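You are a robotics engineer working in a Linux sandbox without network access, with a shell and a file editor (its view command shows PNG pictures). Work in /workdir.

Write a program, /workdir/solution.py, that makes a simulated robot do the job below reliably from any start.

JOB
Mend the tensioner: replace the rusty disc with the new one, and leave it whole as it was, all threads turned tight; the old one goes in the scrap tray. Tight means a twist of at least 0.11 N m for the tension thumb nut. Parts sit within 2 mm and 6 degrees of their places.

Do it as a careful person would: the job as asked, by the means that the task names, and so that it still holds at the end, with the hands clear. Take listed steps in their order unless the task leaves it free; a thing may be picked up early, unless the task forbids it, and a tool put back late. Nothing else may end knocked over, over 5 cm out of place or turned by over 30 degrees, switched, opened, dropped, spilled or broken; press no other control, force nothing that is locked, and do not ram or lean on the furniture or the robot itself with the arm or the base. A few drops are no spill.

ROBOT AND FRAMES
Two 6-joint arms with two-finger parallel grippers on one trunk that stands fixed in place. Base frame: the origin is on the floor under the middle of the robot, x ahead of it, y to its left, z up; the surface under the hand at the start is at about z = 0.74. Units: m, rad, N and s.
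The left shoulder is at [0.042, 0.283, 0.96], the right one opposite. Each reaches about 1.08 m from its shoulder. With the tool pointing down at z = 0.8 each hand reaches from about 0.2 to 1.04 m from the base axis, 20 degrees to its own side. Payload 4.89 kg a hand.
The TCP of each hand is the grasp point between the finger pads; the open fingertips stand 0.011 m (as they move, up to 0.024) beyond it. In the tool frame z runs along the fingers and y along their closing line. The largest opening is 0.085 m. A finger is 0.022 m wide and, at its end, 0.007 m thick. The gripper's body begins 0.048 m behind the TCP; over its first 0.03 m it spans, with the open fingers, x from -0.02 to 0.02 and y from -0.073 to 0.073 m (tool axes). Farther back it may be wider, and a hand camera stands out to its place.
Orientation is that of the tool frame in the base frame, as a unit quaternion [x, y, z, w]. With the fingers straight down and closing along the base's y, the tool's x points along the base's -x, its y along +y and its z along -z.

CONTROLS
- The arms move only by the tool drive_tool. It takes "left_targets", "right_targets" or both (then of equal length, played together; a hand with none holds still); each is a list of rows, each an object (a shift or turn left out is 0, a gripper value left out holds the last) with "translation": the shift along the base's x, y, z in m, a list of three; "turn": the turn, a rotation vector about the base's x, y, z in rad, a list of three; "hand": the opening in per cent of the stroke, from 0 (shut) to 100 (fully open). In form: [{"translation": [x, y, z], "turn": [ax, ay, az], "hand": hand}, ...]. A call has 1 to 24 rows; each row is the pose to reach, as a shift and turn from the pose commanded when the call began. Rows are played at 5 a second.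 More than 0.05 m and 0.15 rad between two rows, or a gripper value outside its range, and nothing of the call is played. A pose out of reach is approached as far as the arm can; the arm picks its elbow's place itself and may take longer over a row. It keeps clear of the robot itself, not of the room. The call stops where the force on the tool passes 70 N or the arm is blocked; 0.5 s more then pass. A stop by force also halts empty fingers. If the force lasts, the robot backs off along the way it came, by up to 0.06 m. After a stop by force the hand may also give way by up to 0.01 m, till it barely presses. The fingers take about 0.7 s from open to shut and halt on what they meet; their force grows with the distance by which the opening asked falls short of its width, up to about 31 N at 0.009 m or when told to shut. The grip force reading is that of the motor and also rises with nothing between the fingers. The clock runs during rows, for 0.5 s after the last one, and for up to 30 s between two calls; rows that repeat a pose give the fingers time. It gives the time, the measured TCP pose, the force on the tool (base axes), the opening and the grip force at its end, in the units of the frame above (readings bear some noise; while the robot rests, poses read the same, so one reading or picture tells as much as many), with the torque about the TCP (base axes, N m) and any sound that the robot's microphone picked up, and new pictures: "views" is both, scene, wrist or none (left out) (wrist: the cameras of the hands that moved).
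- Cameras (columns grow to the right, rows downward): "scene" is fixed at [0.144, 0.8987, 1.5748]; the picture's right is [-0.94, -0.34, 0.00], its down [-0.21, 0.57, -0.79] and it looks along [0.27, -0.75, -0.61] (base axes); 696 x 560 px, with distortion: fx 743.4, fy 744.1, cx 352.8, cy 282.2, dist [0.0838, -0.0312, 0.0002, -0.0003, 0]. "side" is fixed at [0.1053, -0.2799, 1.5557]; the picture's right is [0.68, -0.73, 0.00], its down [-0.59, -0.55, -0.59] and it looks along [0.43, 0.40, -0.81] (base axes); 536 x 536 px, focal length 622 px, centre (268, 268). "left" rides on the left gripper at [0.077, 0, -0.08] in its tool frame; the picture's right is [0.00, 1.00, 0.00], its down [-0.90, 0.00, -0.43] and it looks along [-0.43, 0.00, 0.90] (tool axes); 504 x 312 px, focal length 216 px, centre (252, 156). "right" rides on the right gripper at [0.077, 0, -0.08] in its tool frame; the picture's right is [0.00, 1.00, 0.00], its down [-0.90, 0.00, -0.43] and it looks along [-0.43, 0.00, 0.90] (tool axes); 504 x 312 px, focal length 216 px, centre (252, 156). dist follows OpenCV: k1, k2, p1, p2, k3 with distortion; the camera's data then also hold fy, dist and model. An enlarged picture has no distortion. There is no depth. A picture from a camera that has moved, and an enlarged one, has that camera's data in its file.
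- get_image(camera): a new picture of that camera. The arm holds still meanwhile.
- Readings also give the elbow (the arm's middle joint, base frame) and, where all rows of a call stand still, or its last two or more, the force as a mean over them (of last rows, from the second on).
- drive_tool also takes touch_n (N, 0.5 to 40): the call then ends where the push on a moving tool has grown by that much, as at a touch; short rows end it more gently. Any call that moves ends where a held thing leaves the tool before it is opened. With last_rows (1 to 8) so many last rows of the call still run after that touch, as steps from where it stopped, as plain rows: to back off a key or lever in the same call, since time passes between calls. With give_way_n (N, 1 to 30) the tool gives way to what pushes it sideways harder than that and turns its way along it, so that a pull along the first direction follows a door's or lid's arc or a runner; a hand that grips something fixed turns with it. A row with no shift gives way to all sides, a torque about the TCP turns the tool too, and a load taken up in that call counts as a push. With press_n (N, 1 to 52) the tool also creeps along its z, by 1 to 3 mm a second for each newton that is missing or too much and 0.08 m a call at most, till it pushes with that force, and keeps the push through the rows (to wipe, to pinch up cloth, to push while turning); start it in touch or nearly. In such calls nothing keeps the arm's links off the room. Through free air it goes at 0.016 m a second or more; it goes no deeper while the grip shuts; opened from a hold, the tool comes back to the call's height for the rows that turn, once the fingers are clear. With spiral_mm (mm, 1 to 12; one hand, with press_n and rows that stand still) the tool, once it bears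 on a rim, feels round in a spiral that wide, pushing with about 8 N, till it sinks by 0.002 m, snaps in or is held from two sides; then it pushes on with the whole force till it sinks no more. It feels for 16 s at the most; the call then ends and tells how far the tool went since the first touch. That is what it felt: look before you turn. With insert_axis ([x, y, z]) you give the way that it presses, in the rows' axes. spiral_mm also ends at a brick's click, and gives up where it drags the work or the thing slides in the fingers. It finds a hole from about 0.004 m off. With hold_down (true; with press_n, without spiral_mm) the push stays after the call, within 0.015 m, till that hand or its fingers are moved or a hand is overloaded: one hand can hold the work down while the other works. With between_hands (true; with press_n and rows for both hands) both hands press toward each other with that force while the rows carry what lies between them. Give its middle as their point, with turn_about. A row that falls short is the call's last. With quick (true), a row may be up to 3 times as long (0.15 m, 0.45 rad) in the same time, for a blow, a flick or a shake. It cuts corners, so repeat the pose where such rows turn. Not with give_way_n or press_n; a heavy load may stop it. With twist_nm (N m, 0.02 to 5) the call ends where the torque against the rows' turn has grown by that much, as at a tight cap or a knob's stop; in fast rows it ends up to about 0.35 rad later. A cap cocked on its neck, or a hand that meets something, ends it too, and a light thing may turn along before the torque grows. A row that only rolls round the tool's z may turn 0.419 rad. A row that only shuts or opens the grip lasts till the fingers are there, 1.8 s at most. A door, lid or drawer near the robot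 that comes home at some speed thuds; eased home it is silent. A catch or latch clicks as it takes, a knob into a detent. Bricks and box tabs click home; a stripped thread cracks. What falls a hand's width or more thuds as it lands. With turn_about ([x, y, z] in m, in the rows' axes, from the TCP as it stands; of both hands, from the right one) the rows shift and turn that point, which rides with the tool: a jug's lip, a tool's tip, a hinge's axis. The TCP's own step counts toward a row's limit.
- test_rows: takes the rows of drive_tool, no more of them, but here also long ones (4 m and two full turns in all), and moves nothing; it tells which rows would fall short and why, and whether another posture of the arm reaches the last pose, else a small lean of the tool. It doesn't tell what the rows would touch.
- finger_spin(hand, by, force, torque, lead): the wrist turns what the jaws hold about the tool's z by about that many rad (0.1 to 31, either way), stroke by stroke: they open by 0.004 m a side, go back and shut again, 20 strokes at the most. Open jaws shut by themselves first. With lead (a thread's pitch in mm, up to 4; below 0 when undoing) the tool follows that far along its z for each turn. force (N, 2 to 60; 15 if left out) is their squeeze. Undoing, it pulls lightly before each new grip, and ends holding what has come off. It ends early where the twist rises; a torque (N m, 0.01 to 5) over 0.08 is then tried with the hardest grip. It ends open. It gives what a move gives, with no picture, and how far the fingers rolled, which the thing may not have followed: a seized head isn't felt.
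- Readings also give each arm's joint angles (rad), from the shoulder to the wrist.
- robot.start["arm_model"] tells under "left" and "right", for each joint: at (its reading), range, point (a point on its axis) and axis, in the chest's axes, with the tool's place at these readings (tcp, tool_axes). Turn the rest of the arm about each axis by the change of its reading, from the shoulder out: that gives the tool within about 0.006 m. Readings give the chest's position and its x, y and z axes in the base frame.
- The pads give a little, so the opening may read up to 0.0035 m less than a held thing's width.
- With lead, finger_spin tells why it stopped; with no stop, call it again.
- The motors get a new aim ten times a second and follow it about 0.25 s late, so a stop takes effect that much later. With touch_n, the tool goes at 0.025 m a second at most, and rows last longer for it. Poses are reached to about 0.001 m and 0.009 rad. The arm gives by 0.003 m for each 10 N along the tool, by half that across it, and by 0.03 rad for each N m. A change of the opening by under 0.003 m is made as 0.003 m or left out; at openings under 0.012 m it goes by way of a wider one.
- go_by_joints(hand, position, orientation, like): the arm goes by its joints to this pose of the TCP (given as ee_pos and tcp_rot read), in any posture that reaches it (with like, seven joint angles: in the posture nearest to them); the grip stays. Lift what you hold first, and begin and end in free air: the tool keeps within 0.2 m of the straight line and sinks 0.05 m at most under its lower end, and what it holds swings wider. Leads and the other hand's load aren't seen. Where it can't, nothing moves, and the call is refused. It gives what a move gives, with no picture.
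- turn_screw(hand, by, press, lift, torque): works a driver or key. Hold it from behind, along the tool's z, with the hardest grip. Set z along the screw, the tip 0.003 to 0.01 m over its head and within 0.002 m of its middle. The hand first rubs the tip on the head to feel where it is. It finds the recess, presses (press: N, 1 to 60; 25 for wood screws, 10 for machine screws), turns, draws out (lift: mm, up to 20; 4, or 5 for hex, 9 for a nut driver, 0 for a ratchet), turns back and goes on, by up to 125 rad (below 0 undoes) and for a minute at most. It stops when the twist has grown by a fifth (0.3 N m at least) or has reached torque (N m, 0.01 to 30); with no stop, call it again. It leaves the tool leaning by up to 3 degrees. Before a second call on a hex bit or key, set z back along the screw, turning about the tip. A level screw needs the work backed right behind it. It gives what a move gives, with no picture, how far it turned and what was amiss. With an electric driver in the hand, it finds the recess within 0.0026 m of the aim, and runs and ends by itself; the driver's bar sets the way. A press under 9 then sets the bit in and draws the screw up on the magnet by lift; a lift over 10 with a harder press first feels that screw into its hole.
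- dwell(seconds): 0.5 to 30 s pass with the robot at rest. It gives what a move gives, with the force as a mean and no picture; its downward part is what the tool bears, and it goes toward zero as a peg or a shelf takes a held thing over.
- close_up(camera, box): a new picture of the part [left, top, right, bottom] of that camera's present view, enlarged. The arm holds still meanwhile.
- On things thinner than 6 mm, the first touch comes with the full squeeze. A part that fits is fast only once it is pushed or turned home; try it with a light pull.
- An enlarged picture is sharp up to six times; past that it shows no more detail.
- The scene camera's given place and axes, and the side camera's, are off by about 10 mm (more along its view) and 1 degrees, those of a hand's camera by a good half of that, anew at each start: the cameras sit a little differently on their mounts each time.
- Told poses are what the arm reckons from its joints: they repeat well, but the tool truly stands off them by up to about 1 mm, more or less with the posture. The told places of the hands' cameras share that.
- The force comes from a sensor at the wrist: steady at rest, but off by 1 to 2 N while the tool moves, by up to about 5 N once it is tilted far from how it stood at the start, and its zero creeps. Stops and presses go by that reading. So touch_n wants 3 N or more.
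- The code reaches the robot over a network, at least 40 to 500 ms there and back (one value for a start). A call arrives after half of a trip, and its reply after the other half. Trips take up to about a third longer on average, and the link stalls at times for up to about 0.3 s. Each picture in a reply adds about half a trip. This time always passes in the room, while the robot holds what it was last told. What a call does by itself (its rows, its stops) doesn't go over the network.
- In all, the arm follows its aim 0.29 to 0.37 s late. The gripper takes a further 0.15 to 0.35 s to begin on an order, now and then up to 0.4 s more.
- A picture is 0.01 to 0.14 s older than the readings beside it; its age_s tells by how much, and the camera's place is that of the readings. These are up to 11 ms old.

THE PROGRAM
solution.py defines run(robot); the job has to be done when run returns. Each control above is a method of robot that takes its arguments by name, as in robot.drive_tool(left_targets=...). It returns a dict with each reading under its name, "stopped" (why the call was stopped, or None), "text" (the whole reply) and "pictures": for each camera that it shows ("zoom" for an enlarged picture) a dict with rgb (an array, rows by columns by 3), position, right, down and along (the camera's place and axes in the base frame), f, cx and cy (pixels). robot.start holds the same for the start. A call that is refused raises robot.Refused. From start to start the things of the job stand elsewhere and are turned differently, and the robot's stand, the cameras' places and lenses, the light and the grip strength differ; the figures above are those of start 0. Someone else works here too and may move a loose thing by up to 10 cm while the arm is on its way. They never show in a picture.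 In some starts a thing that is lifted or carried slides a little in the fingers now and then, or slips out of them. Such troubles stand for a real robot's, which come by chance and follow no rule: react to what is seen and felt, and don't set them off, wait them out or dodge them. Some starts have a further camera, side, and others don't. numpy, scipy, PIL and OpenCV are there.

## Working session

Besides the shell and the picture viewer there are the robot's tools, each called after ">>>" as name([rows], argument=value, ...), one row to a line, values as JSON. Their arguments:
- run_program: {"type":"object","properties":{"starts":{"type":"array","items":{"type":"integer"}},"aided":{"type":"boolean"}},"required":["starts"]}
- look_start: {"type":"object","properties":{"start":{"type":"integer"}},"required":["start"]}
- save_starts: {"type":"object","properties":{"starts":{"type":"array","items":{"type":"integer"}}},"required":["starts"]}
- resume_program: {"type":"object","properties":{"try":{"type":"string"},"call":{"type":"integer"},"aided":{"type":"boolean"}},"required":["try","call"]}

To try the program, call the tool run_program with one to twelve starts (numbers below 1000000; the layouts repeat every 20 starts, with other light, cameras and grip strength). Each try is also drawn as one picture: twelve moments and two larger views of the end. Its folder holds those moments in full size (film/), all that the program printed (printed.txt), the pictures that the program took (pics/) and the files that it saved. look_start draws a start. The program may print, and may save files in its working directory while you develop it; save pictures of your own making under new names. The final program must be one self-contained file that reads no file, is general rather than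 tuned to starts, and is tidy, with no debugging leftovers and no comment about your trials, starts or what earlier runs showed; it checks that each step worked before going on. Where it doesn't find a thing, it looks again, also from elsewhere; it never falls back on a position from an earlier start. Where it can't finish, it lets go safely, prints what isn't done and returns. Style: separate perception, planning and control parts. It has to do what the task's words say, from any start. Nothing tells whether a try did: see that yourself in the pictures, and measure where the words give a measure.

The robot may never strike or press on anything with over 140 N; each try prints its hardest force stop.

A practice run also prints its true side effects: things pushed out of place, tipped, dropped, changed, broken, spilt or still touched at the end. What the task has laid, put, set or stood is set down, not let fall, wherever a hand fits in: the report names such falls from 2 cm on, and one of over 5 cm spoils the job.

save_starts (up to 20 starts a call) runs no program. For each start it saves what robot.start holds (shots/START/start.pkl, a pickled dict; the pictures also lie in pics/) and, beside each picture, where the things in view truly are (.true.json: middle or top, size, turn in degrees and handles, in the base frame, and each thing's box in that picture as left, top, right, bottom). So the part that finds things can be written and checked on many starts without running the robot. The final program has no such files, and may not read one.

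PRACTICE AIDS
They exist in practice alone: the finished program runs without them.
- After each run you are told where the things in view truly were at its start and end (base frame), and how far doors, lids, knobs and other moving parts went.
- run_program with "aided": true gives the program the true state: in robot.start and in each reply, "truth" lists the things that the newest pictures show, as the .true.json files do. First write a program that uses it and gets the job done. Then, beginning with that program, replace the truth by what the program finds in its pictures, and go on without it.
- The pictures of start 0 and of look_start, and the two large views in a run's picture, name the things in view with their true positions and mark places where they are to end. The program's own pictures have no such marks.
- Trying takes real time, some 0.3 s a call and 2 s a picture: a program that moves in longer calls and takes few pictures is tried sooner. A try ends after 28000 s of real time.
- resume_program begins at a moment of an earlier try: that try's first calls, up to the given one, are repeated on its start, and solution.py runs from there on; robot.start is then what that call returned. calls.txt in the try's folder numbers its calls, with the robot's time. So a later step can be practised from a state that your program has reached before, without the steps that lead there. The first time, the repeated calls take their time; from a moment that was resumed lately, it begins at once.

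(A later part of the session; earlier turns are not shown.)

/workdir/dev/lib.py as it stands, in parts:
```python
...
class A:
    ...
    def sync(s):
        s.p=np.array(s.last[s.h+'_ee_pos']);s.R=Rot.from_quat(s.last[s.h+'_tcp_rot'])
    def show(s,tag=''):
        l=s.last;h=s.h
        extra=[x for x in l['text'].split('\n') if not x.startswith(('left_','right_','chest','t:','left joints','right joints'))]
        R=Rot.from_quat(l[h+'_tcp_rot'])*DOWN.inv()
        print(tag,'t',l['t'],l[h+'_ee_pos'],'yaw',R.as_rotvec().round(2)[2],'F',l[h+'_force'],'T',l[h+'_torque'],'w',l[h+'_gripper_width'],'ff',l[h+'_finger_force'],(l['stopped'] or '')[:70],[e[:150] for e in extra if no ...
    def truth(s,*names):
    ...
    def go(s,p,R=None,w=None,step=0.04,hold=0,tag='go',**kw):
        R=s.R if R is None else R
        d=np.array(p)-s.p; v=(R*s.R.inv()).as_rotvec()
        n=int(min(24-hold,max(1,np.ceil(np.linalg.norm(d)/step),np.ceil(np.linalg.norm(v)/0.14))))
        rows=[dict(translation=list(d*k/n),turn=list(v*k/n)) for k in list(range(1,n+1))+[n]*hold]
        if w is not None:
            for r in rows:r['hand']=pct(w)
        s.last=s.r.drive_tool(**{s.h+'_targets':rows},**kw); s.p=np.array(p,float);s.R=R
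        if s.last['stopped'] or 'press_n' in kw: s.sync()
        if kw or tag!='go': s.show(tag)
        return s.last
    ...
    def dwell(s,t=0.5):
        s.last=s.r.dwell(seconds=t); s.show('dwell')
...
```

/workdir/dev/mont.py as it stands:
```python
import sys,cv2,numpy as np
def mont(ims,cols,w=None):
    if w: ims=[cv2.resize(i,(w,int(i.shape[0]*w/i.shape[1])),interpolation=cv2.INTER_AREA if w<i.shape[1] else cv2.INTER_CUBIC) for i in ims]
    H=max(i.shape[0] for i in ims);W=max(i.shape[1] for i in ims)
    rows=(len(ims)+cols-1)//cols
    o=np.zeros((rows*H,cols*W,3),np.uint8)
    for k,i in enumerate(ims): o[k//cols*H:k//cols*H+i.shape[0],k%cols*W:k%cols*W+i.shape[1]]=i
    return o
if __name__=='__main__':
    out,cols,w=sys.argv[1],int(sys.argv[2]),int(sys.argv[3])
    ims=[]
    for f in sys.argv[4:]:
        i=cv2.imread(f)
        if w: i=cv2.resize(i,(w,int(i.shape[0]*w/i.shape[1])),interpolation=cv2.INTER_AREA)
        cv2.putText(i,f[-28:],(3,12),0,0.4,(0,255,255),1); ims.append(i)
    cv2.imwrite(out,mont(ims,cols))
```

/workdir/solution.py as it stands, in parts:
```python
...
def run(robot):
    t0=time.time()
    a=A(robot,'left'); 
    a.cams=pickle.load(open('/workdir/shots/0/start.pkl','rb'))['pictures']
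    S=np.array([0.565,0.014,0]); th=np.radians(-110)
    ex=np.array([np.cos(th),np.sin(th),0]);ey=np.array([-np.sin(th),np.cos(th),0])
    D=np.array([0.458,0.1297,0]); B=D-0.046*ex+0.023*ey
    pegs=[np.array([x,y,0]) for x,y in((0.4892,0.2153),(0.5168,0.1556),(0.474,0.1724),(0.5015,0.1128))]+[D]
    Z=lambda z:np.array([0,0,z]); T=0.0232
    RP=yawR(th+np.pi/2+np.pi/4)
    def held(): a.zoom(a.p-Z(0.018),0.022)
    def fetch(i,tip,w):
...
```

```bash
cd /workdir; sed -n '24,45p;150,156p' runs/006_start0/calls.txt | tr '\n' ';'; echo; sed -n '24,45p;150,156p' runs/004_start0/calls.txt | tr '\n' ';'; ls runs/006_start0 runs/006_start0/film; ls runs/006_start0/pics | head
```

```text
24 67.8 s finger_spin;25 67.9 s close_up;26 135.7 s finger_spin;27 135.8 s close_up;28 198.6 s finger_spin;29 198.7 s close_up;30 230.7 s finger_spin;31 232.0 s drive_tool;32 235.9 s drive_tool;33 236.0 s close_up;34 236.1 s close_up;35 236.2 s close_up;36 238.1 s drive_tool;37 239.4 s drive_tool;38 240.5 s drive_tool;39 241.6 s drive_tool;40 242.7 s drive_tool;41 242.8 s close_up;42 245.3 s drive_tool;43 246.4 s dwell;44 246.4 s close_up;45 247.8 s drive_tool;150 343.0 s drive_tool;151 343.1 s close_up;152 345.0 s drive_tool;153 345.1 s close_up;154 347.2 s drive_tool;155 348.6 s drive_tool;156 349.9 s drive_tool;
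24 67.8 s finger_spin;25 67.9 s close_up;26 135.7 s finger_spin;27 135.8 s close_up;28 198.6 s finger_spin;29 198.7 s close_up;30 230.7 s finger_spin;31 232.0 s drive_tool;32 235.9 s drive_tool;33 236.0 s close_up;34 236.1 s close_up;35 236.2 s close_up;36 238.1 s drive_tool;37 239.4 s drive_tool;38 240.5 s drive_tool;39 241.6 s drive_tool;40 242.7 s drive_tool;41 242.8 s close_up;42 245.3 s drive_tool;43 246.4 s dwell;44 246.4 s close_up;45 247.8 s drive_tool;150 343.3 s drive_tool;151 343.4 s close_up;152 345.3 s drive_tool;153 345.4 s close_up;runs/006_start0:
calls.txt
film
film.png
pics
printed.txt
solution.py

runs/006_start0/film:
00_317s.png
01_317s.png
02_336s.png
03_336s.png
04_355s.png
05_355s.png
06_374s.png
07_374s.png
08_393s.png
09_393s.png
10_406s.png
11_406s.png
173_zoom.json
173_zoom.png
180_zoom.json
180_zoom.png
185_zoom.json
185_zoom.png
192_zoom.json
192_zoom.png
196_zoom.json
196_zoom.png
```

View /workdir/runs/006_start0/film.png

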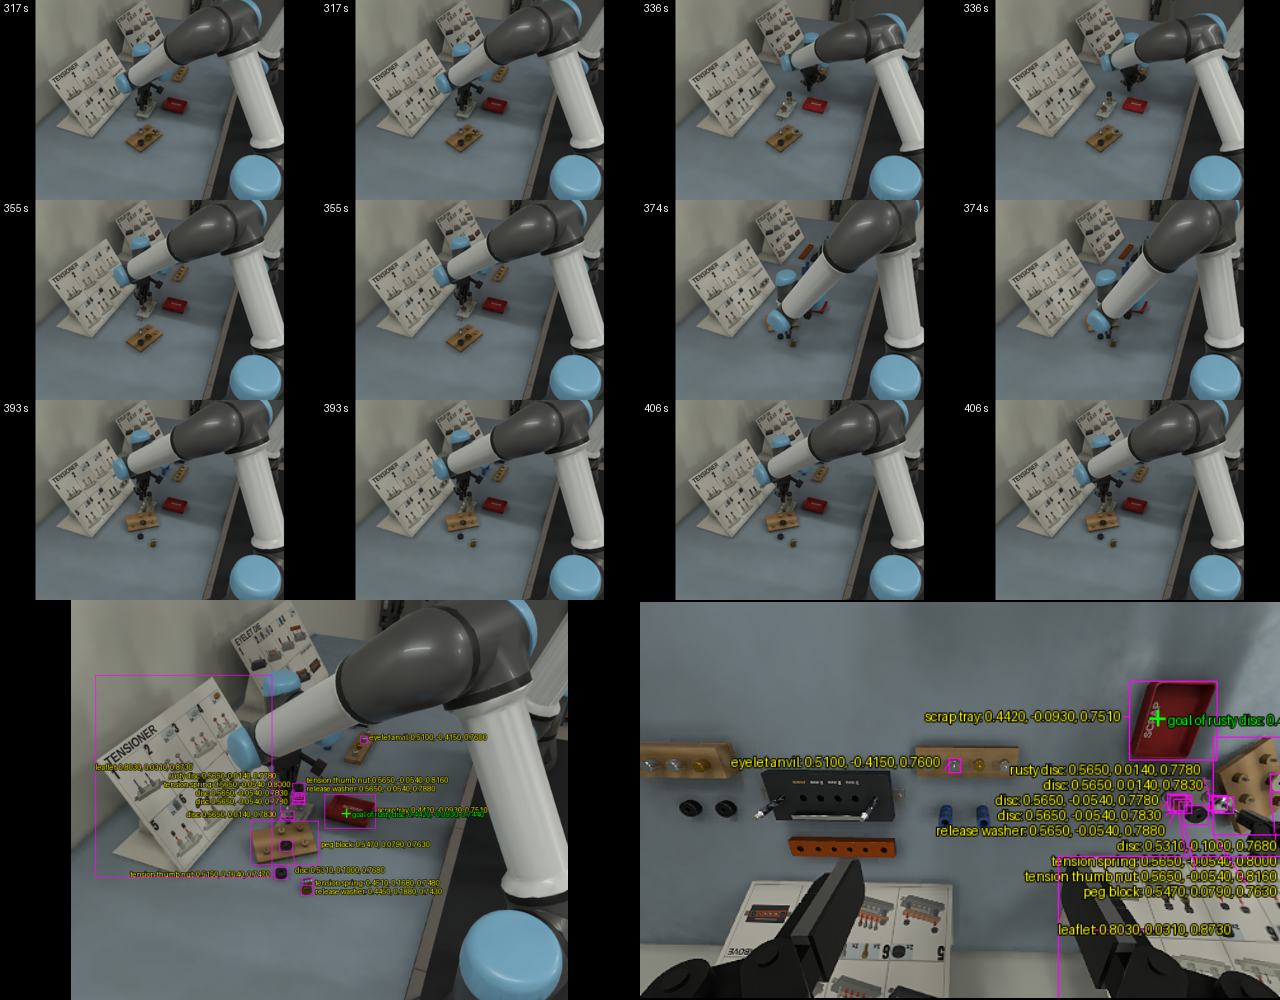

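```bash
cd /workdir; cat > dev/aided.py <<'E'
import sys,time,pickle
import numpy as np
from scipy.spatial.transform import Rotation as Rot
DOWN=Rot.from_quat([0,1,0,0])
np.set_printoptions(precision=4,suppress=True,linewidth=200)
def yawR(a): return Rot.from_rotvec([0,0,a])*DOWN
Z=lambda z:np.array([0,0,z]); T=0.0232
class Lost(Exception): pass
class Arm:
    def __init__(s,robot,hand):
        s.r=robot;s.h=hand;s.last=robot.start;s.sync();s.n=0;s.truth=robot.start.get('truth',[]);s.held=False
    @property
    def pos(s): return np.array(s.last[s.h+'_ee_pos'])
    @property
    def rot(s): return Rot.from_quat(s.last[s.h+'_tcp_rot'])
    @property
    def width(s): return s.last[s.h+'_gripper_width']
    def sync(s): s.p=s.pos;s.R=s.rot
    def show(s,tag=''):
        l=s.last;h=s.h
        extra=[x[:130] for x in l['text'].split('\n') if not x.startswith(('left_','right_','chest','t:','left joints','right joints','stopped'))]
        print(tag,'t',l['t'],l[h+'_ee_pos'],'yaw',(s.rot*DOWN.inv()).as_rotvec().round(2)[2],'F',l[h+'_force'],'Tz',l[h+'_torque'][2],'w',s.width,(l['stopped'] or '')[:90],extra or '')
    def go(s,p,R=None,w=None,step=0.04,hold=0,tag=None,**kw):
        R=s.R if R is None else R
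        d=np.array(p)-s.p; v=(R*s.R.inv()).as_rotvec()
        n=int(min(24-hold,max(1,np.ceil(np.linalg.norm(d)/step),np.ceil(np.linalg.norm(v)/0.14))))
        rows=[dict(translation=list(d*k/n),turn=list(v*k/n)) for k in list(range(1,n+1))+[n]*hold]
        if w is not None:
            for r in rows:r['hand']=min(100,w/0.085*100)
        s.last=s.r.drive_tool(**{s.h+'_targets':rows},**kw)
        if s.last['stopped']:
            u=d/max(1e-9,np.linalg.norm(d)); s.p=s.p+u*((s.pos-s.p)@u)
            if 'touch_n' not in kw: s.sync()
        else:
            s.p=np.array(p,float); s.R=R
            if hold:
                s.p=s.p+0.3*(s.pos-s.p); s.R=Rot.from_rotvec(0.3*(s.rot*s.R.inv()).as_rotvec())*s.R
        if tag or s.last['stopped'] or 'heard' in s.last['text'] or 'sound' in s.last['text']: s.show(tag or 'go')
        if s.held and (s.width<s.held-0.004 or (s.last['stopped'] and 'touch_n' not in kw)): raise Lost()
    def grip(s,w):
        s.held=False
        s.last=s.r.drive_tool(**{s.h+'_targets':[dict(hand=min(100,w/0.085*100))]})
        if w==0: s.held=s.width; s.show('grip')
    def spin(s,**kw):
        s.last=s.r.finger_spin(hand=s.h,**kw); s.sync(); s.show('spin')
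    def keep(s,tag,r,cam):
        s.truth=r.get('truth',s.truth)
        pickle.dump(dict(pic=r['pictures'][cam],tag=tag,truth=s.truth,pos=s.pos,quat=s.rot.as_quat(),width=s.width),open(f'v{s.n:03d}_{tag}.pkl','wb')); s.n+=1
    def look(s,tag,cam=None): s.keep(tag,s.r.get_image(camera=cam or s.h),cam or s.h)
    def zoom(s,tag,P,half):
        R=s.rot.as_matrix(); pos=s.pos+R@[0.077,0,-0.08]; W,H=504,312
        d=R.T@(np.array(P)-pos); z=d@[-0.43,0,0.903]; u=252+215.6*d[1]/z; v=156+215.6*(d@[-0.903,0,-0.43])/z
        hh=min(H/2,max(half*215.6/z,H/12)); hw=hh*W/H
        u=np.clip(u,hw,W-hw); v=np.clip(v,hh,H-hh)
        s.keep(tag,s.r.close_up(camera=s.h,box=[int(u-hw),int(v-hh),int(u+hw),int(v+hh)]),'zoom')
    def find(s,name): return [t for t in s.truth if t['name']==name and 'centre' in t]
    def inhand(s,tag):
        s.zoom(tag,s.pos-Z(0.016),0.024)
        for t in s.truth:
            if 'centre' in t and np.linalg.norm(np.array(t['centre'])-s.pos+Z(0.018))<0.016:
                print('    inhand',tag,t['name'],(s.rot.inv().apply(np.array(t['centre'])-s.pos)*1000).round(1),'tilt',t['tilt'],'w',s.width)
def run(robot):
    t0=time.time()
    a=Arm(robot,'left'); b=Arm(robot,'right')
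    try: job(a,b)
    except Lost:
        print('LOST'); a.held=False; a.show('lost'); a.look('lost'); a.last=robot.dwell(seconds=2); a.show('dwell'); a.go(a.p*[1,1,0]+Z(0.98),hold=2); a.look('lost');a.look('lost','scene')
        print([(t['name'],t['centre'],t['tilt']) for t in a.truth if 'centre' in t])
    print('real',time.time()-t0)
def job(a,b):
    b.go([0.40,-0.50,1.12])
    a.go([0.48,0.05,1.10],DOWN,hold=2); a.look('over')
    a.zoom('overz',[0.57,0.05,0.76],0.2)
    S=np.array(a.find('rusty disc')[0]['centre'])*[1,1,0]; O=S+[0,-0.068,0]; M=(S+O)/2
    for yaw,h,off in((0,0.95,0),(-1.3,0.95,0),(-1.3,0.865,0),(0,0.865,0),(1.3,0.865,0),(1.3,0.95,0)):
        a.go(M+Z(h),yawR(yaw),hold=2); a.zoom('cal',M+Z(0.82),0.05)
    a.go(M+[-0.04,0,0.865],DOWN,hold=2); a.zoom('rust',M+Z(0.795),0.04)
    def block(tag):
        if not a.find('peg block'): a.look('seek')
        for k in range(3):
            t=a.find('peg block')[0]; B=np.array(t['centre'])*[1,1,0]
            a.go(B+[0.04,0,0.875],DOWN,hold=2); a.zoom(tag,B+Z(0.75),0.09)
            t=a.find('peg block')[0]
            if np.linalg.norm(np.array(t['centre'])*[1,1,0]-B)<0.01: break
            print('BLOCK MOVED',B,t['centre'],a.last['t'])
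        th=np.radians(t['yaw']); B=np.array(t['centre'])*[1,1,0]
        ex=np.array([np.cos(th),np.sin(th),0]);ey=np.array([-np.sin(th),np.cos(th),0])
        yaw=(th+np.pi/2)%(np.pi/2)-np.pi/4
        return [B+ex*x+ey*y for x,y in((-0.046,-0.023),(0,0.023),(0,-0.023),(0.046,0.023),(0.046,-0.023))],yawR(yaw)
    block('block0')
    a.go(S+Z(0.87),DOWN,w=0.008,hold=2); a.zoom('nut',S+Z(0.82),0.025)
    a.go(S+Z(0.851),hold=1); a.go(S+Z(0.84),step=0.001,touch_n=3,tag='nuttop')
    a.go(S+Z(0.86),w=0.038,hold=2); a.go(S+Z(0.806+T),hold=1)
    for k in range(6):
        a.spin(by=-25,lead=-1,force=20)
        if a.last['stopped']: break
    a.held=a.width
    a.go(a.p+Z(0.02),step=0.01); a.go(S+Z(0.87),DOWN,hold=1); a.inhand('nut')
    def park(name,i,tip):
        pegs,RP=block('block')
        a.go(pegs[i]+Z(0.84),RP,hold=1); a.inhand(name); a.zoom('hover',pegs[i]+Z(0.76),0.09)
        a.go(pegs[i]+Z(0.774+tip+T),hold=1)
        a.go(pegs[i]+Z(0.756+tip+T),step=0.003,touch_n=3,tag='park'); print('   bottom',round(a.pos[2]-tip-T,4))
        a.grip(a.width+0.009); a.go(pegs[i]+Z(0.87))
    def pick(name,zt,w):
        a.go(S+Z(0.87),DOWN,w=w+0.009,hold=2); a.zoom('post_'+name,S+Z(zt+0.01),0.03)
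        a.go(S+Z(zt+T),hold=1); a.grip(0)
        a.go(S+Z(0.87),step=0.015,hold=1); a.inhand(name)
    park('nut',0,-0.001)
    pick('spring',0.793,0.016); park('spring',1,0.002)
    pick('washer',0.7858,0.024); park('washer',2,0.0008)
    pick('upper',0.7803,0.030); park('upper',3,0)
    pick('rusty',0.771,0.030)
    a.look('seek'); 
    if not a.find('scrap tray'): a.look('seek','scene')
    C=np.array(a.find('scrap tray')[0]['centre'])*[1,1,0]
    a.go(C+[0.04,0,0.875],hold=2); a.zoom('tray',C+Z(0.75),0.09); C2=np.array(a.find('scrap tray')[0]['centre'])*[1,1,0]
    if np.linalg.norm(C-C2)>0.005: print('TRAY MOVED',C,C2)
    C=C2; a.go(C+Z(0.84),hold=1);a.inhand('rusty'); a.go(C+Z(0.775)); a.go(C+Z(0.76),step=0.003,touch_n=3,tag='tray'); a.grip(0.04); a.go(C+Z(0.87),hold=1); a.zoom('trayfull',C+Z(0.75),0.07)
    a.go(S+Z(0.87),hold=1); a.zoom('post_bare',S+Z(0.8),0.03); a.look('seek')
    def fetch(name,i,tip,w):
        pegs,RP=block('block')
        a.go(pegs[i]+Z(0.84),RP,w=w+0.009,hold=2); a.zoom('peg_'+name,pegs[i]+Z(0.765),0.03)
        a.go(pegs[i]+Z(0.762+tip+T),hold=1); a.grip(0); a.go(pegs[i]+Z(0.87),hold=1); a.inhand(name)
    def put(name,tip,seat,w):
        a.go(S+Z(0.87),DOWN,hold=1); a.inhand(name)
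        a.go(S+Z(0.819+tip+T),hold=1)
        a.go(S+Z(seat+tip+T-0.004),step=0.004,touch_n=4,tag='put'); print('   bottom',round(a.pos[2]-tip-T,4))
        if a.pos[2]-tip-T>seat+0.004:
            a.go(a.p,hold=3,press_n=10,spiral_mm=4,tag='spiral'); a.sync()
            a.go(a.p*[1,1,0]+Z(seat+tip+T-0.004),step=0.004,touch_n=4,tag='put'); print('   bottom',round(a.pos[2]-tip-T,4))
        if w:
            a.grip(w+0.009); a.go(S+Z(0.87),hold=1); a.zoom('done_'+name,S+Z(seat+0.01),0.03); a.look('seek')
    fetch('new',4,-0.005,0.03); put('new',-0.005,0.776,0.03)
    fetch('upper',3,-0.001,0.03); put('upper',-0.001,0.7805,0.03)
    fetch('washer',2,0.0005,0.024); put('washer',0.0005,0.785,0.024)
    fetch('spring',1,0.001,0.016); put('spring',0.001,0.791,0.016)
    fetch('nut',0,-0.003,0.026); put('nut',-0.003,0.813,0)
    a.held=False
    for k in range(6):
        a.spin(by=25,lead=1,force=20,torque=0.16)
        a.inhand('spin')
        if a.last['stopped']: break
    a.go(a.p*[1,1,0]+Z(0.87),w=0.04); a.go(M+[-0.04,0,0.865],DOWN,w=0.085,hold=2); a.zoom('final',M+Z(0.795),0.04)
    print([(t['name'],t['centre'],t['tilt']) for t in a.truth if 'centre' in t])
E
cp dev/aided.py solution.py
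```

```text
(no output)
```

>>> run_program(starts=[1,2], aided=true)

```text
start 1: the program ran to its end; ended at 364 s after 139 calls; force stops 0; side effects: tension upper0 is still touched; picture: runs/007_start1/film.png
truly, at the start (base frame, m): disc middle [0.452, 0.133, 0.764], turned -91.0 degrees; disc middle [0.565, 0.014, 0.783], turned -90.0 degrees; release washer middle [0.565, 0.014, 0.788], turned -90.0 degrees; tension spring middle [0.565, 0.014, 0.8], turned -90.0 degrees; disc middle [0.565, -0.054, 0.778], turned -90.0 degrees; disc middle [0.565, -0.054, 0.783], turned -90.0 degrees; release washer middle [0.565, -0.054, 0.788], turned -90.0 degrees; tension spring middle [0.565, -0.054, 0.8], turned -90.0 degrees; tension thumb nut middle [0.565, 0.014, 0.816], turned -90.0 degrees; tension thumb nut middle [0.565, -0.054, 0.816], turned -90.0 degrees; rusty disc middle [0.565, 0.014, 0.778], turned -90.0 degrees; scrap tray top [0.448, -0.09, 0.744], turned -83.0 degrees; leaflet middle [0.852, -0.112, 0.873], turned -90.0 degrees; die spring middle [0.605, -0.365, 0.762], turned -90.0 degrees; eyelet anvil middle [0.51, -0.335, 0.76], turned -90.0 degrees; die spring middle [0.605, -0.43, 0.762], turned -90.0 degrees
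truly, at the end (base frame, m): disc middle [0.564, 0.014, 0.778], turned -136.0 degrees; disc middle [0.564, 0.014, 0.96], turned -89.0 degrees; release washer middle [0.454, 0.177, 0.765], turned -47.0 degrees; tension spring middle [0.5, 0.175, 0.771], turned -47.0 degrees; disc middle [0.565, -0.054, 0.778], turned -90.0 degrees; disc middle [0.565, -0.054, 0.783], turned -90.0 degrees; release washer middle [0.565, -0.054, 0.788], turned -90.0 degrees; tension spring middle [0.565, -0.054, 0.8], turned -90.0 degrees; tension thumb nut middle [0.455, 0.222, 0.769], turned -45.0 degrees; tension thumb nut middle [0.565, -0.054, 0.816], turned -90.0 degrees; rusty disc middle [0.448, -0.09, 0.746], turned -89.0 degrees; scrap tray top [0.448, -0.09, 0.744], turned -83.0 degrees; scrap tray middle [0.448, -0.09, 0.751], turned -83.0 degrees; peg block middle [0.477, 0.176, 0.755], turned -92.0 degrees; leaflet middle [0.852, -0.112, 0.873], turned -90.0 degrees; eyelet anvil middle [0.51, -0.455, 0.76], turned -90.0 degrees
1, 1.7] Tz 0.0 w 0.03 stopped in row 6 (left hand): the force on the tool changed by as much as was asked; the c 
   bottom 0.7618
grip t 304.5 [0.5649, 0.014, 0.7939] yaw 0.0 F [0.3, -0.5, 1.4] Tz -0.01 w 0.03  
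    inhand rusty rusty disc [-0.2 -0.1 15.9] tilt 1 w 0.03
    inhand rusty rusty disc [-0.   0.  15.6] tilt 1 w 0.03
tray t 313.1 [0.4482, -0.0896, 0.7669] yaw 0.0 F [0.3, 0.3, 1.5] Tz 0.01 w 0.03 stopped in row 5 (left hand): the force on the tool changed by as much as was asked; the c 
grip t 325.6 [0.452, 0.1311, 0.7806] yaw 0.75 F [0.0, 0.8, 1.2] Tz 0.01 w 0.0297  
    inhand new disc [ 0.4  0.2 15.9] tilt 0 w 0.0297
    inhand new disc [-0.3  0.1 16.5] tilt 0 w 0.0297
put t 333.8 [0.5653, 0.0136, 0.7945] yaw -0.0 F [-0.1, 0.5, 1.5] Tz 0.01 w 0.0291 stopped in row 12 (left hand): the force on the tool changed by as much as was asked; the  
   bottom 0.7763
grip t 344.0 [0.4981, 0.129, 0.7845] yaw 0.75 F [-0.6, 0.6, 1.5] Tz -0.02 w 0.03  
    inhand upper disc [-0.8  0.3 20.6] tilt 180 w 0.03
    inhand upper disc [-1.2  0.2 19.7] tilt 180 w 0.03
put t 350.2 [0.5646, 0.0138, 0.8368] yaw 0.0 F [-0.1, 0.9, -0.4] Tz -0.01 w 0.03 stopped in row 3 (left hand): the force on the tool changed by as much as was asked; the c 
   bottom 0.8146
spiral t 358.6 [0.5632, 0.0134, 0.8027] yaw 0.0 F [0.8, 0.8, 1.1] Tz -0.01 w 0.03 stopped in row 4 (left hand): it sank and bears again, or is held from two sides; the comm ['the left tool went since the first touch: [-0.0015, -0.0005, 0.0]']
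LOST
lost t 358.6 [0.5632, 0.0134, 0.8027] yaw 0.0 F [0.8, 0.8, 1.1] Tz -0.01 w 0.03 stopped in row 4 (left hand): it sank and bears again, or is held from two sides; the comm ['the left tool went since the first touch: [-0.0015, -0.0005, 0.0]']
dwell t 361.3 [0.5632, 0.0135, 0.8027] yaw 0.0 F [0.2, 1.1, 0.4] Tz -0.01 w 0.03  
[('disc', [0.564, 0.014, 0.778], 0), ('disc', [0.564, 0.014, 0.96], 180), ('release washer', [0.454, 0.177, 0.765], 0), ('tension spring', [0.5, 0.175, 0.771], 0), ('disc', [0.565, -0.054, 0.778], 0), ('disc', [0.565, -0.054, 0.783], 180), ('release washer', [0.565, -0.054, 0.788], 0), ('tension spring', [0.565, -0.054, 0.8], 0), ('tension thumb nut', [0.455, 0.222, 0.769], 0), ('tension thumb nut', [0.565, -0.054, 0.816], 0), ('rusty disc', [0.448, -0.09, 0.746], 0), ('scrap tray', [0.448, -0.09, 0.751], 0), ('peg block', [0.477, 0.176, 0.755], 0), ('leaflet', [0.852, -0.112, 0.873], 0), ('eyelet anvil', [0.51, -0.455, 0.76], 0)]
real 526.1489493846893

start 2: the program ran to its end; ended at 410 s after 139 calls; force stops 0; side effects: tension upper0 is still touched; picture: runs/007_start2/film.png
truly, at the start (base frame, m): disc middle [0.562, 0.223, 0.764], turned -95.0 degrees; disc middle [0.565, 0.064, 0.783], turned -90.0 degrees; release washer middle [0.565, 0.064, 0.788], turned -90.0 degrees; tension spring middle [0.565, 0.064, 0.8], turned -90.0 degrees; disc middle [0.565, -0.004, 0.778], turned -90.0 degrees; disc middle [0.565, -0.004, 0.783], turned -90.0 degrees; release washer middle [0.565, -0.004, 0.788], turned -90.0 degrees; tension spring middle [0.565, -0.004, 0.8], turned -90.0 degrees; tension thumb nut middle [0.565, 0.064, 0.816], turned -90.0 degrees; tension thumb nut middle [0.565, -0.004,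 0.816], turned -90.0 degrees; rusty disc middle [0.565, 0.064, 0.778], turned -90.0 degrees; scrap tray top [0.599, -0.136, 0.744], turned -129.0 degrees; die spring middle [0.605, -0.315, 0.762], turned -90.0 degrees; eyelet anvil middle [0.51, -0.285, 0.76], turned -90.0 degrees; die spring middle [0.605, -0.38, 0.762], turned -90.0 degrees; scrap tray middle [0.599, -0.136, 0.751], turned -129.0 degrees
truly, at the end (base frame, m): disc middle [0.566, 0.064, 0.778], turned -137.0 degrees; disc middle [0.565, 0.064, 0.961], turned -97.0 degrees; release washer middle [0.569, 0.266, 0.765], turned -51.0 degrees; tension spring middle [0.615, 0.262, 0.771], turned -74.0 degrees; disc middle [0.565, -0.004, 0.778], turned -90.0 degrees; disc middle [0.565, -0.004, 0.783], turned -90.0 degrees; release washer middle [0.565, -0.004, 0.788], turned -90.0 degrees; tension spring middle [0.565, -0.004, 0.8], turned -90.0 degrees; tension thumb nut middle [0.573, 0.312, 0.769], turned -49.0 degrees; tension thumb nut middle [0.565, -0.004, 0.816], turned -90.0 degrees; rusty disc middle [0.599, -0.136, 0.746], turned -90.0 degrees; scrap tray top [0.599, -0.136, 0.744], turned -129.0 degrees; leaflet middle [0.824, 0.037, 0.873], turned -96.0 degrees; peg block middle [0.592, 0.264, 0.755], turned -96.0 degrees; scrap tray middle [0.599, -0.136, 0.751], turned -129.0 degrees; eyelet anvil middle [0.51, -0.405, 0.76], turned -90.0 degrees
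95 stopped in row 6 (left hand): the force on the tool changed by as much as was asked; the c 
   bottom 0.7611
grip t 335.4 [0.5648, 0.0641, 0.7943] yaw 0.0 F [0.5, 0.0, 0.2] Tz 0.0 w 0.03  
    inhand rusty rusty disc [-0.1 -0.1 16.1] tilt 1 w 0.03
    inhand rusty rusty disc [-0.3  0.1 16. ] tilt 1 w 0.03
tray t 348.0 [0.599, -0.1359, 0.7675] yaw 0.0 F [-0.1, -0.2, 1.2] Tz 0.01 w 0.03 stopped in row 5 (left hand): the force on the tool changed by as much as was asked; the c 
grip t 365.4 [0.5632, 0.2214, 0.7805] yaw 0.68 F [1.1, -0.1, 0.8] Tz 0.0 w 0.0293  
    inhand new disc [-0.6 -0.8 16.6] tilt 0 w 0.0293
    inhand new disc [-0.6  0.  16.3] tilt 0 w 0.0293
put t 375.6 [0.565, 0.064, 0.7943] yaw 0.0 F [0.7, -0.5, 0.2] Tz -0.01 w 0.0293 stopped in row 12 (left hand): the force on the tool changed by as much as was asked; the  
   bottom 0.7761
grip t 389.9 [0.6106, 0.2156, 0.7847] yaw 0.68 F [0.1, 0.2, 0.7] Tz -0.02 w 0.0295  
    inhand upper disc [-0.8 -0.6 20.5] tilt 179 w 0.0295
    inhand upper disc [-1.6  0.4 20.1] tilt 179 w 0.0295
put t 398.1 [0.5653, 0.0641, 0.837] yaw 0.0 F [0.1, 0.0, 0.3] Tz 0.0 w 0.0295 stopped in row 3 (left hand): the force on the tool changed by as much as was asked; the c 
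   bottom 0.8148
spiral t 402.3 [0.5646, 0.0638, 0.8021] yaw 0.0 F [0.8, 0.0, 1.5] Tz -0.01 w 0.0295 stopped in row 4 (left hand): it sank and bears again, or is held from two sides; the comm ['the left tool went since the first touch: [-0.0004, -0.0001, -0.0341]']
LOST
lost t 402.3 [0.5646, 0.0638, 0.8021] yaw 0.0 F [0.8, 0.0, 1.5] Tz -0.01 w 0.0295 stopped in row 4 (left hand): it sank and bears again, or is held from two sides; the comm ['the left tool went since the first touch: [-0.0004, -0.0001, -0.0341]']
dwell t 405.8 [0.5645, 0.0638, 0.8021] yaw 0.0 F [0.6, 0.1, 0.4] Tz -0.01 w 0.0295  
[('disc', [0.566, 0.064, 0.778], 0), ('disc', [0.565, 0.064, 0.961], 180), ('release washer', [0.569, 0.266, 0.765], 0), ('tension spring', [0.615, 0.262, 0.771], 0), ('disc', [0.565, -0.004, 0.778], 0), ('disc', [0.565, -0.004, 0.783], 180), ('release washer', [0.565, -0.004, 0.788], 0), ('tension spring', [0.565, -0.004, 0.8], 0), ('tension thumb nut', [0.573, 0.312, 0.769], 0), ('tension thumb nut', [0.565, -0.004, 0.816], 0), ('rusty disc', [0.599, -0.136, 0.746], 0), ('leaflet', [0.824, 0.037, 0.873], 0), ('peg block', [0.592, 0.264, 0.755], 0), ('scrap tray', [0.599, -0.136, 0.751], 0), ('eyelet anvil', [0.51, -0.405, 0.76], 0)]
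real 541.6644892692566
```

```bash
cd /workdir; ls runs; cut -c1-210 runs/*_start1/printed.txt | sed 's/(left hand): the force on the tool changed.*//'
```

```text
002_start0
003_start0
004_start0
005_start0
006_start0
007_start1
007_start2
nuttop t 32.5 [0.5653, 0.0137, 0.8466] yaw 0.0 F [-0.1, 0.5, 0.8] Tz 0.0 w 0.0087 stopped in row 8 
spin t 102.9 [0.5654, 0.0134, 0.8313] yaw 2.09 F [-0.7, 0.7, -0.1] Tz -0.01 w 0.0384  ['fingers rolled: -14.661', 'strokes: 6']
spin t 167.0 [0.5655, 0.0136, 0.8335] yaw 2.09 F [-0.5, 0.1, 0.5] Tz -0.03 w 0.0384  ['fingers rolled: -12.566', 'strokes: 5']
spin t 230.0 [0.5654, 0.014, 0.8415] yaw 2.08 F [-0.2, 0.3, 0.0] Tz 0.0 w 0.0261 it has come off its thread and is still held ['fingers rolled: -12.566', 'strokes: 5']
    inhand nut tension thumb nut [ 0.4  0.3 14.6] tilt 1 w 0.0261
    inhand nut tension thumb nut [-0.3  0.2 14.5] tilt 1 w 0.0261
park t 243.5 [0.4553, 0.2235, 0.7833] yaw 0.77 F [0.4, 0.7, 1.0] Tz 0.01 w 0.0261 stopped in row 7 
   bottom 0.7611
grip t 251.4 [0.5653, 0.0139, 0.8162] yaw 0.0 F [-0.4, 0.1, 0.9] Tz 0.01 w 0.0159  
    inhand spring tension spring [-0.  -0.4 15.8] tilt 0 w 0.0159
    inhand spring tension spring [ 1.   0.1 16. ] tilt 0 w 0.0159
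park t 261.1 [0.5004, 0.176, 0.7874] yaw 0.75 F [0.3, -0.5, 1.9] Tz 0.01 w 0.0159 stopped in row 7 
   bottom 0.7622
grip t 269.1 [0.5653, 0.0138, 0.8088] yaw 0.0 F [0.1, 0.5, 1.1] Tz 0.0 w 0.024  
    inhand washer release washer [-0.  -0.2 21. ] tilt 0 w 0.024
    inhand washer release washer [ 0.2  0.7 21.1] tilt 0 w 0.024
park t 279.0 [0.4541, 0.1779, 0.7862] yaw 0.75 F [0.6, 0.4, 1.2] Tz -0.01 w 0.024 stopped in row 7 
   bottom 0.7622
grip t 286.9 [0.5652, 0.0139, 0.803] yaw 0.0 F [-0.4, 0.6, 1.0] Tz 0.02 w 0.03  
    inhand upper disc [-0.2  0.1 20.7] tilt 180 w 0.03
    inhand upper disc [ 0.7 -0.  20.1] tilt 180 w 0.03
park t 296.7 [0.4984, 0.1302, 0.785] yaw 0.75 F [0.9, 0.1, 1.7] Tz 0.0 w 0.03 stopped in row 6 
   bottom 0.7618
grip t 304.5 [0.5649, 0.014, 0.7939] yaw 0.0 F [0.3, -0.5, 1.4] Tz -0.01 w 0.03  
    inhand rusty rusty disc [-0.2 -0.1 15.9] tilt 1 w 0.03
    inhand rusty rusty disc [-0.   0.  15.6] tilt 1 w 0.03
tray t 313.1 [0.4482, -0.0896, 0.7669] yaw 0.0 F [0.3, 0.3, 1.5] Tz 0.01 w 0.03 stopped in row 5 
grip t 325.6 [0.452, 0.1311, 0.7806] yaw 0.75 F [0.0, 0.8, 1.2] Tz 0.01 w 0.0297  
    inhand new disc [ 0.4  0.2 15.9] tilt 0 w 0.0297
    inhand new disc [-0.3  0.1 16.5] tilt 0 w 0.0297
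put t 333.8 [0.5653, 0.0136, 0.7945] yaw -0.0 F [-0.1, 0.5, 1.5] Tz 0.01 w 0.0291 stopped in row 12 
   bottom 0.7763
grip t 344.0 [0.4981, 0.129, 0.7845] yaw 0.75 F [-0.6, 0.6, 1.5] Tz -0.02 w 0.03  
    inhand upper disc [-0.8  0.3 20.6] tilt 180 w 0.03
    inhand upper disc [-1.2  0.2 19.7] tilt 180 w 0.03
put t 350.2 [0.5646, 0.0138, 0.8368] yaw 0.0 F [-0.1, 0.9, -0.4] Tz -0.01 w 0.03 stopped in row 3 
   bottom 0.8146
spiral t 358.6 [0.5632, 0.0134, 0.8027] yaw 0.0 F [0.8, 0.8, 1.1] Tz -0.01 w 0.03 stopped in row 4 (left hand): it sank and bears again, or is held from two sides; the comm ['the left tool went since the first 
LOST
lost t 358.6 [0.5632, 0.0134, 0.8027] yaw 0.0 F [0.8, 0.8, 1.1] Tz -0.01 w 0.03 stopped in row 4 (left hand): it sank and bears again, or is held from two sides; the comm ['the left tool went since the first to
dwell t 361.3 [0.5632, 0.0135, 0.8027] yaw 0.0 F [0.2, 1.1, 0.4] Tz -0.01 w 0.03  
[('disc', [0.564, 0.014, 0.778], 0), ('disc', [0.564, 0.014, 0.96], 180), ('release washer', [0.454, 0.177, 0.765], 0), ('tension spring', [0.5, 0.175, 0.771], 0), ('disc', [0.565, -0.054, 0.778], 0), ('disc', 
real 526.1489493846893
```

```bash
cd /workdir; cut -c1-150 runs/007_start2/printed.txt | sed 's/(left hand): the force on the tool changed.*//' | head -32 | grep -v bottom; cat > dev/pk.py <<'E'
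import sys,pickle,cv2,glob,os,numpy as np
sys.path.insert(0,'/workdir/dev')
from mont import mont
def load(f): return pickle.load(open(f,'rb'))
if __name__=='__main__':
    out,cols,w=sys.argv[1],int(sys.argv[2]),int(sys.argv[3]); ims=[]
    for f in sys.argv[4:]:
        i=load(f)['pic']['rgb'][:,:,::-1].copy(); i=cv2.resize(i,(w,int(w*312/504)),interpolation=cv2.INTER_AREA)
        cv2.putText(i,f.split('start')[-1][:-4],(3,12),0,0.4,(0,255,255),1); ims.append(i)
    cv2.imwrite(out,mont(ims,cols))
E
python3 dev/pk.py dev/m1.png 4 440 runs/007_start1/v00*.pkl runs/007_start1/v01[0-5]*.pkl runs/007_start2/v00[0-3]*.pkl runs/007_start2/v00[89]*.pkl runs/007_start2/v01[0-5]*.pkl
```

```text
nuttop t 42.9 [0.5649, 0.0639, 0.8472] yaw -0.0 F [0.2, -0.4, 0.2] Tz 0.01 w 0.0075 stopped in row 7 
spin t 114.2 [0.5637, 0.0643, 0.8313] yaw 2.27 F [0.7, -0.4, -0.2] Tz -0.01 w 0.0387  ['fingers rolled: -14.835', 'strokes: 6']
spin t 192.2 [0.5645, 0.0632, 0.8335] yaw 2.27 F [0.4, -0.1, -0.2] Tz -0.01 w 0.0387  ['fingers rolled: -15.708', 'strokes: 6']
spin t 238.4 [0.5643, 0.0636, 0.8406] yaw 2.26 F [0.8, -0.1, -0.3] Tz -0.02 w 0.026 it has come off its thread and is still held ['fingers rolled: -9.
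    inhand nut tension thumb nut [-1.1  0.1 13.2] tilt 1 w 0.026
    inhand nut tension thumb nut [-0.6 -1.  13.7] tilt 1 w 0.026
park t 256.1 [0.5714, 0.313, 0.7826] yaw 0.7 F [0.0, 0.1, 0.5] Tz 0.0 w 0.026 stopped in row 7 
grip t 266.1 [0.565, 0.0641, 0.8162] yaw 0.0 F [0.3, 0.2, 0.0] Tz 0.0 w 0.016  
    inhand spring tension spring [ 0.2  0.1 15.9] tilt 0 w 0.016
    inhand spring tension spring [-0.1 -1.  15.9] tilt 0 w 0.0155
park t 279.4 [0.6134, 0.2634, 0.7867] yaw 0.68 F [0.2, 0.1, 0.8] Tz 0.01 w 0.0155 stopped in row 7 
grip t 289.1 [0.5648, 0.0641, 0.8088] yaw 0.0 F [-0.3, 0.5, 0.4] Tz 0.0 w 0.024  
    inhand washer release washer [-0.4 -0.6 21.5] tilt 0 w 0.024
    inhand washer release washer [-0.3 -0.8 20.8] tilt 0 w 0.024
park t 302.5 [0.5686, 0.2682, 0.7861] yaw 0.67 F [0.4, 0.5, 0.6] Tz 0.01 w 0.024 stopped in row 6 
grip t 312.5 [0.5652, 0.0639, 0.8035] yaw 0.0 F [0.4, -1.2, 0.4] Tz 0.0 w 0.03  
    inhand upper disc [ 0.4 -0.3 21.2] tilt 180 w 0.03
    inhand upper disc [ 0.7 -0.4 19.8] tilt 179 w 0.0295
park t 325.8 [0.6103, 0.2175, 0.7843] yaw 0.68 F [0.4, -0.3, 1.9] Tz 0.01 w 0.0295 stopped in row 6 
grip t 335.4 [0.5648, 0.0641, 0.7943] yaw 0.0 F [0.5, 0.0, 0.2] Tz 0.0 w 0.03  
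    inhand rusty rusty disc [-0.1 -0.1 16.1] tilt 1 w 0.03
    inhand rusty rusty disc [-0.3  0.1 16. ] tilt 1 w 0.03
tray t 348.0 [0.599, -0.1359, 0.7675] yaw 0.0 F [-0.1, -0.2, 1.2] Tz 0.01 w 0.03 stopped in row 5 
grip t 365.4 [0.5632, 0.2214, 0.7805] yaw 0.68 F [1.1, -0.1, 0.8] Tz 0.0 w 0.0293  
    inhand new disc [-0.6 -0.8 16.6] tilt 0 w 0.0293
    inhand new disc [-0.6  0.  16.3] tilt 0 w 0.0293
put t 375.6 [0.565, 0.064, 0.7943] yaw 0.0 F [0.7, -0.5, 0.2] Tz -0.01 w 0.0293 stopped in row 12 
```

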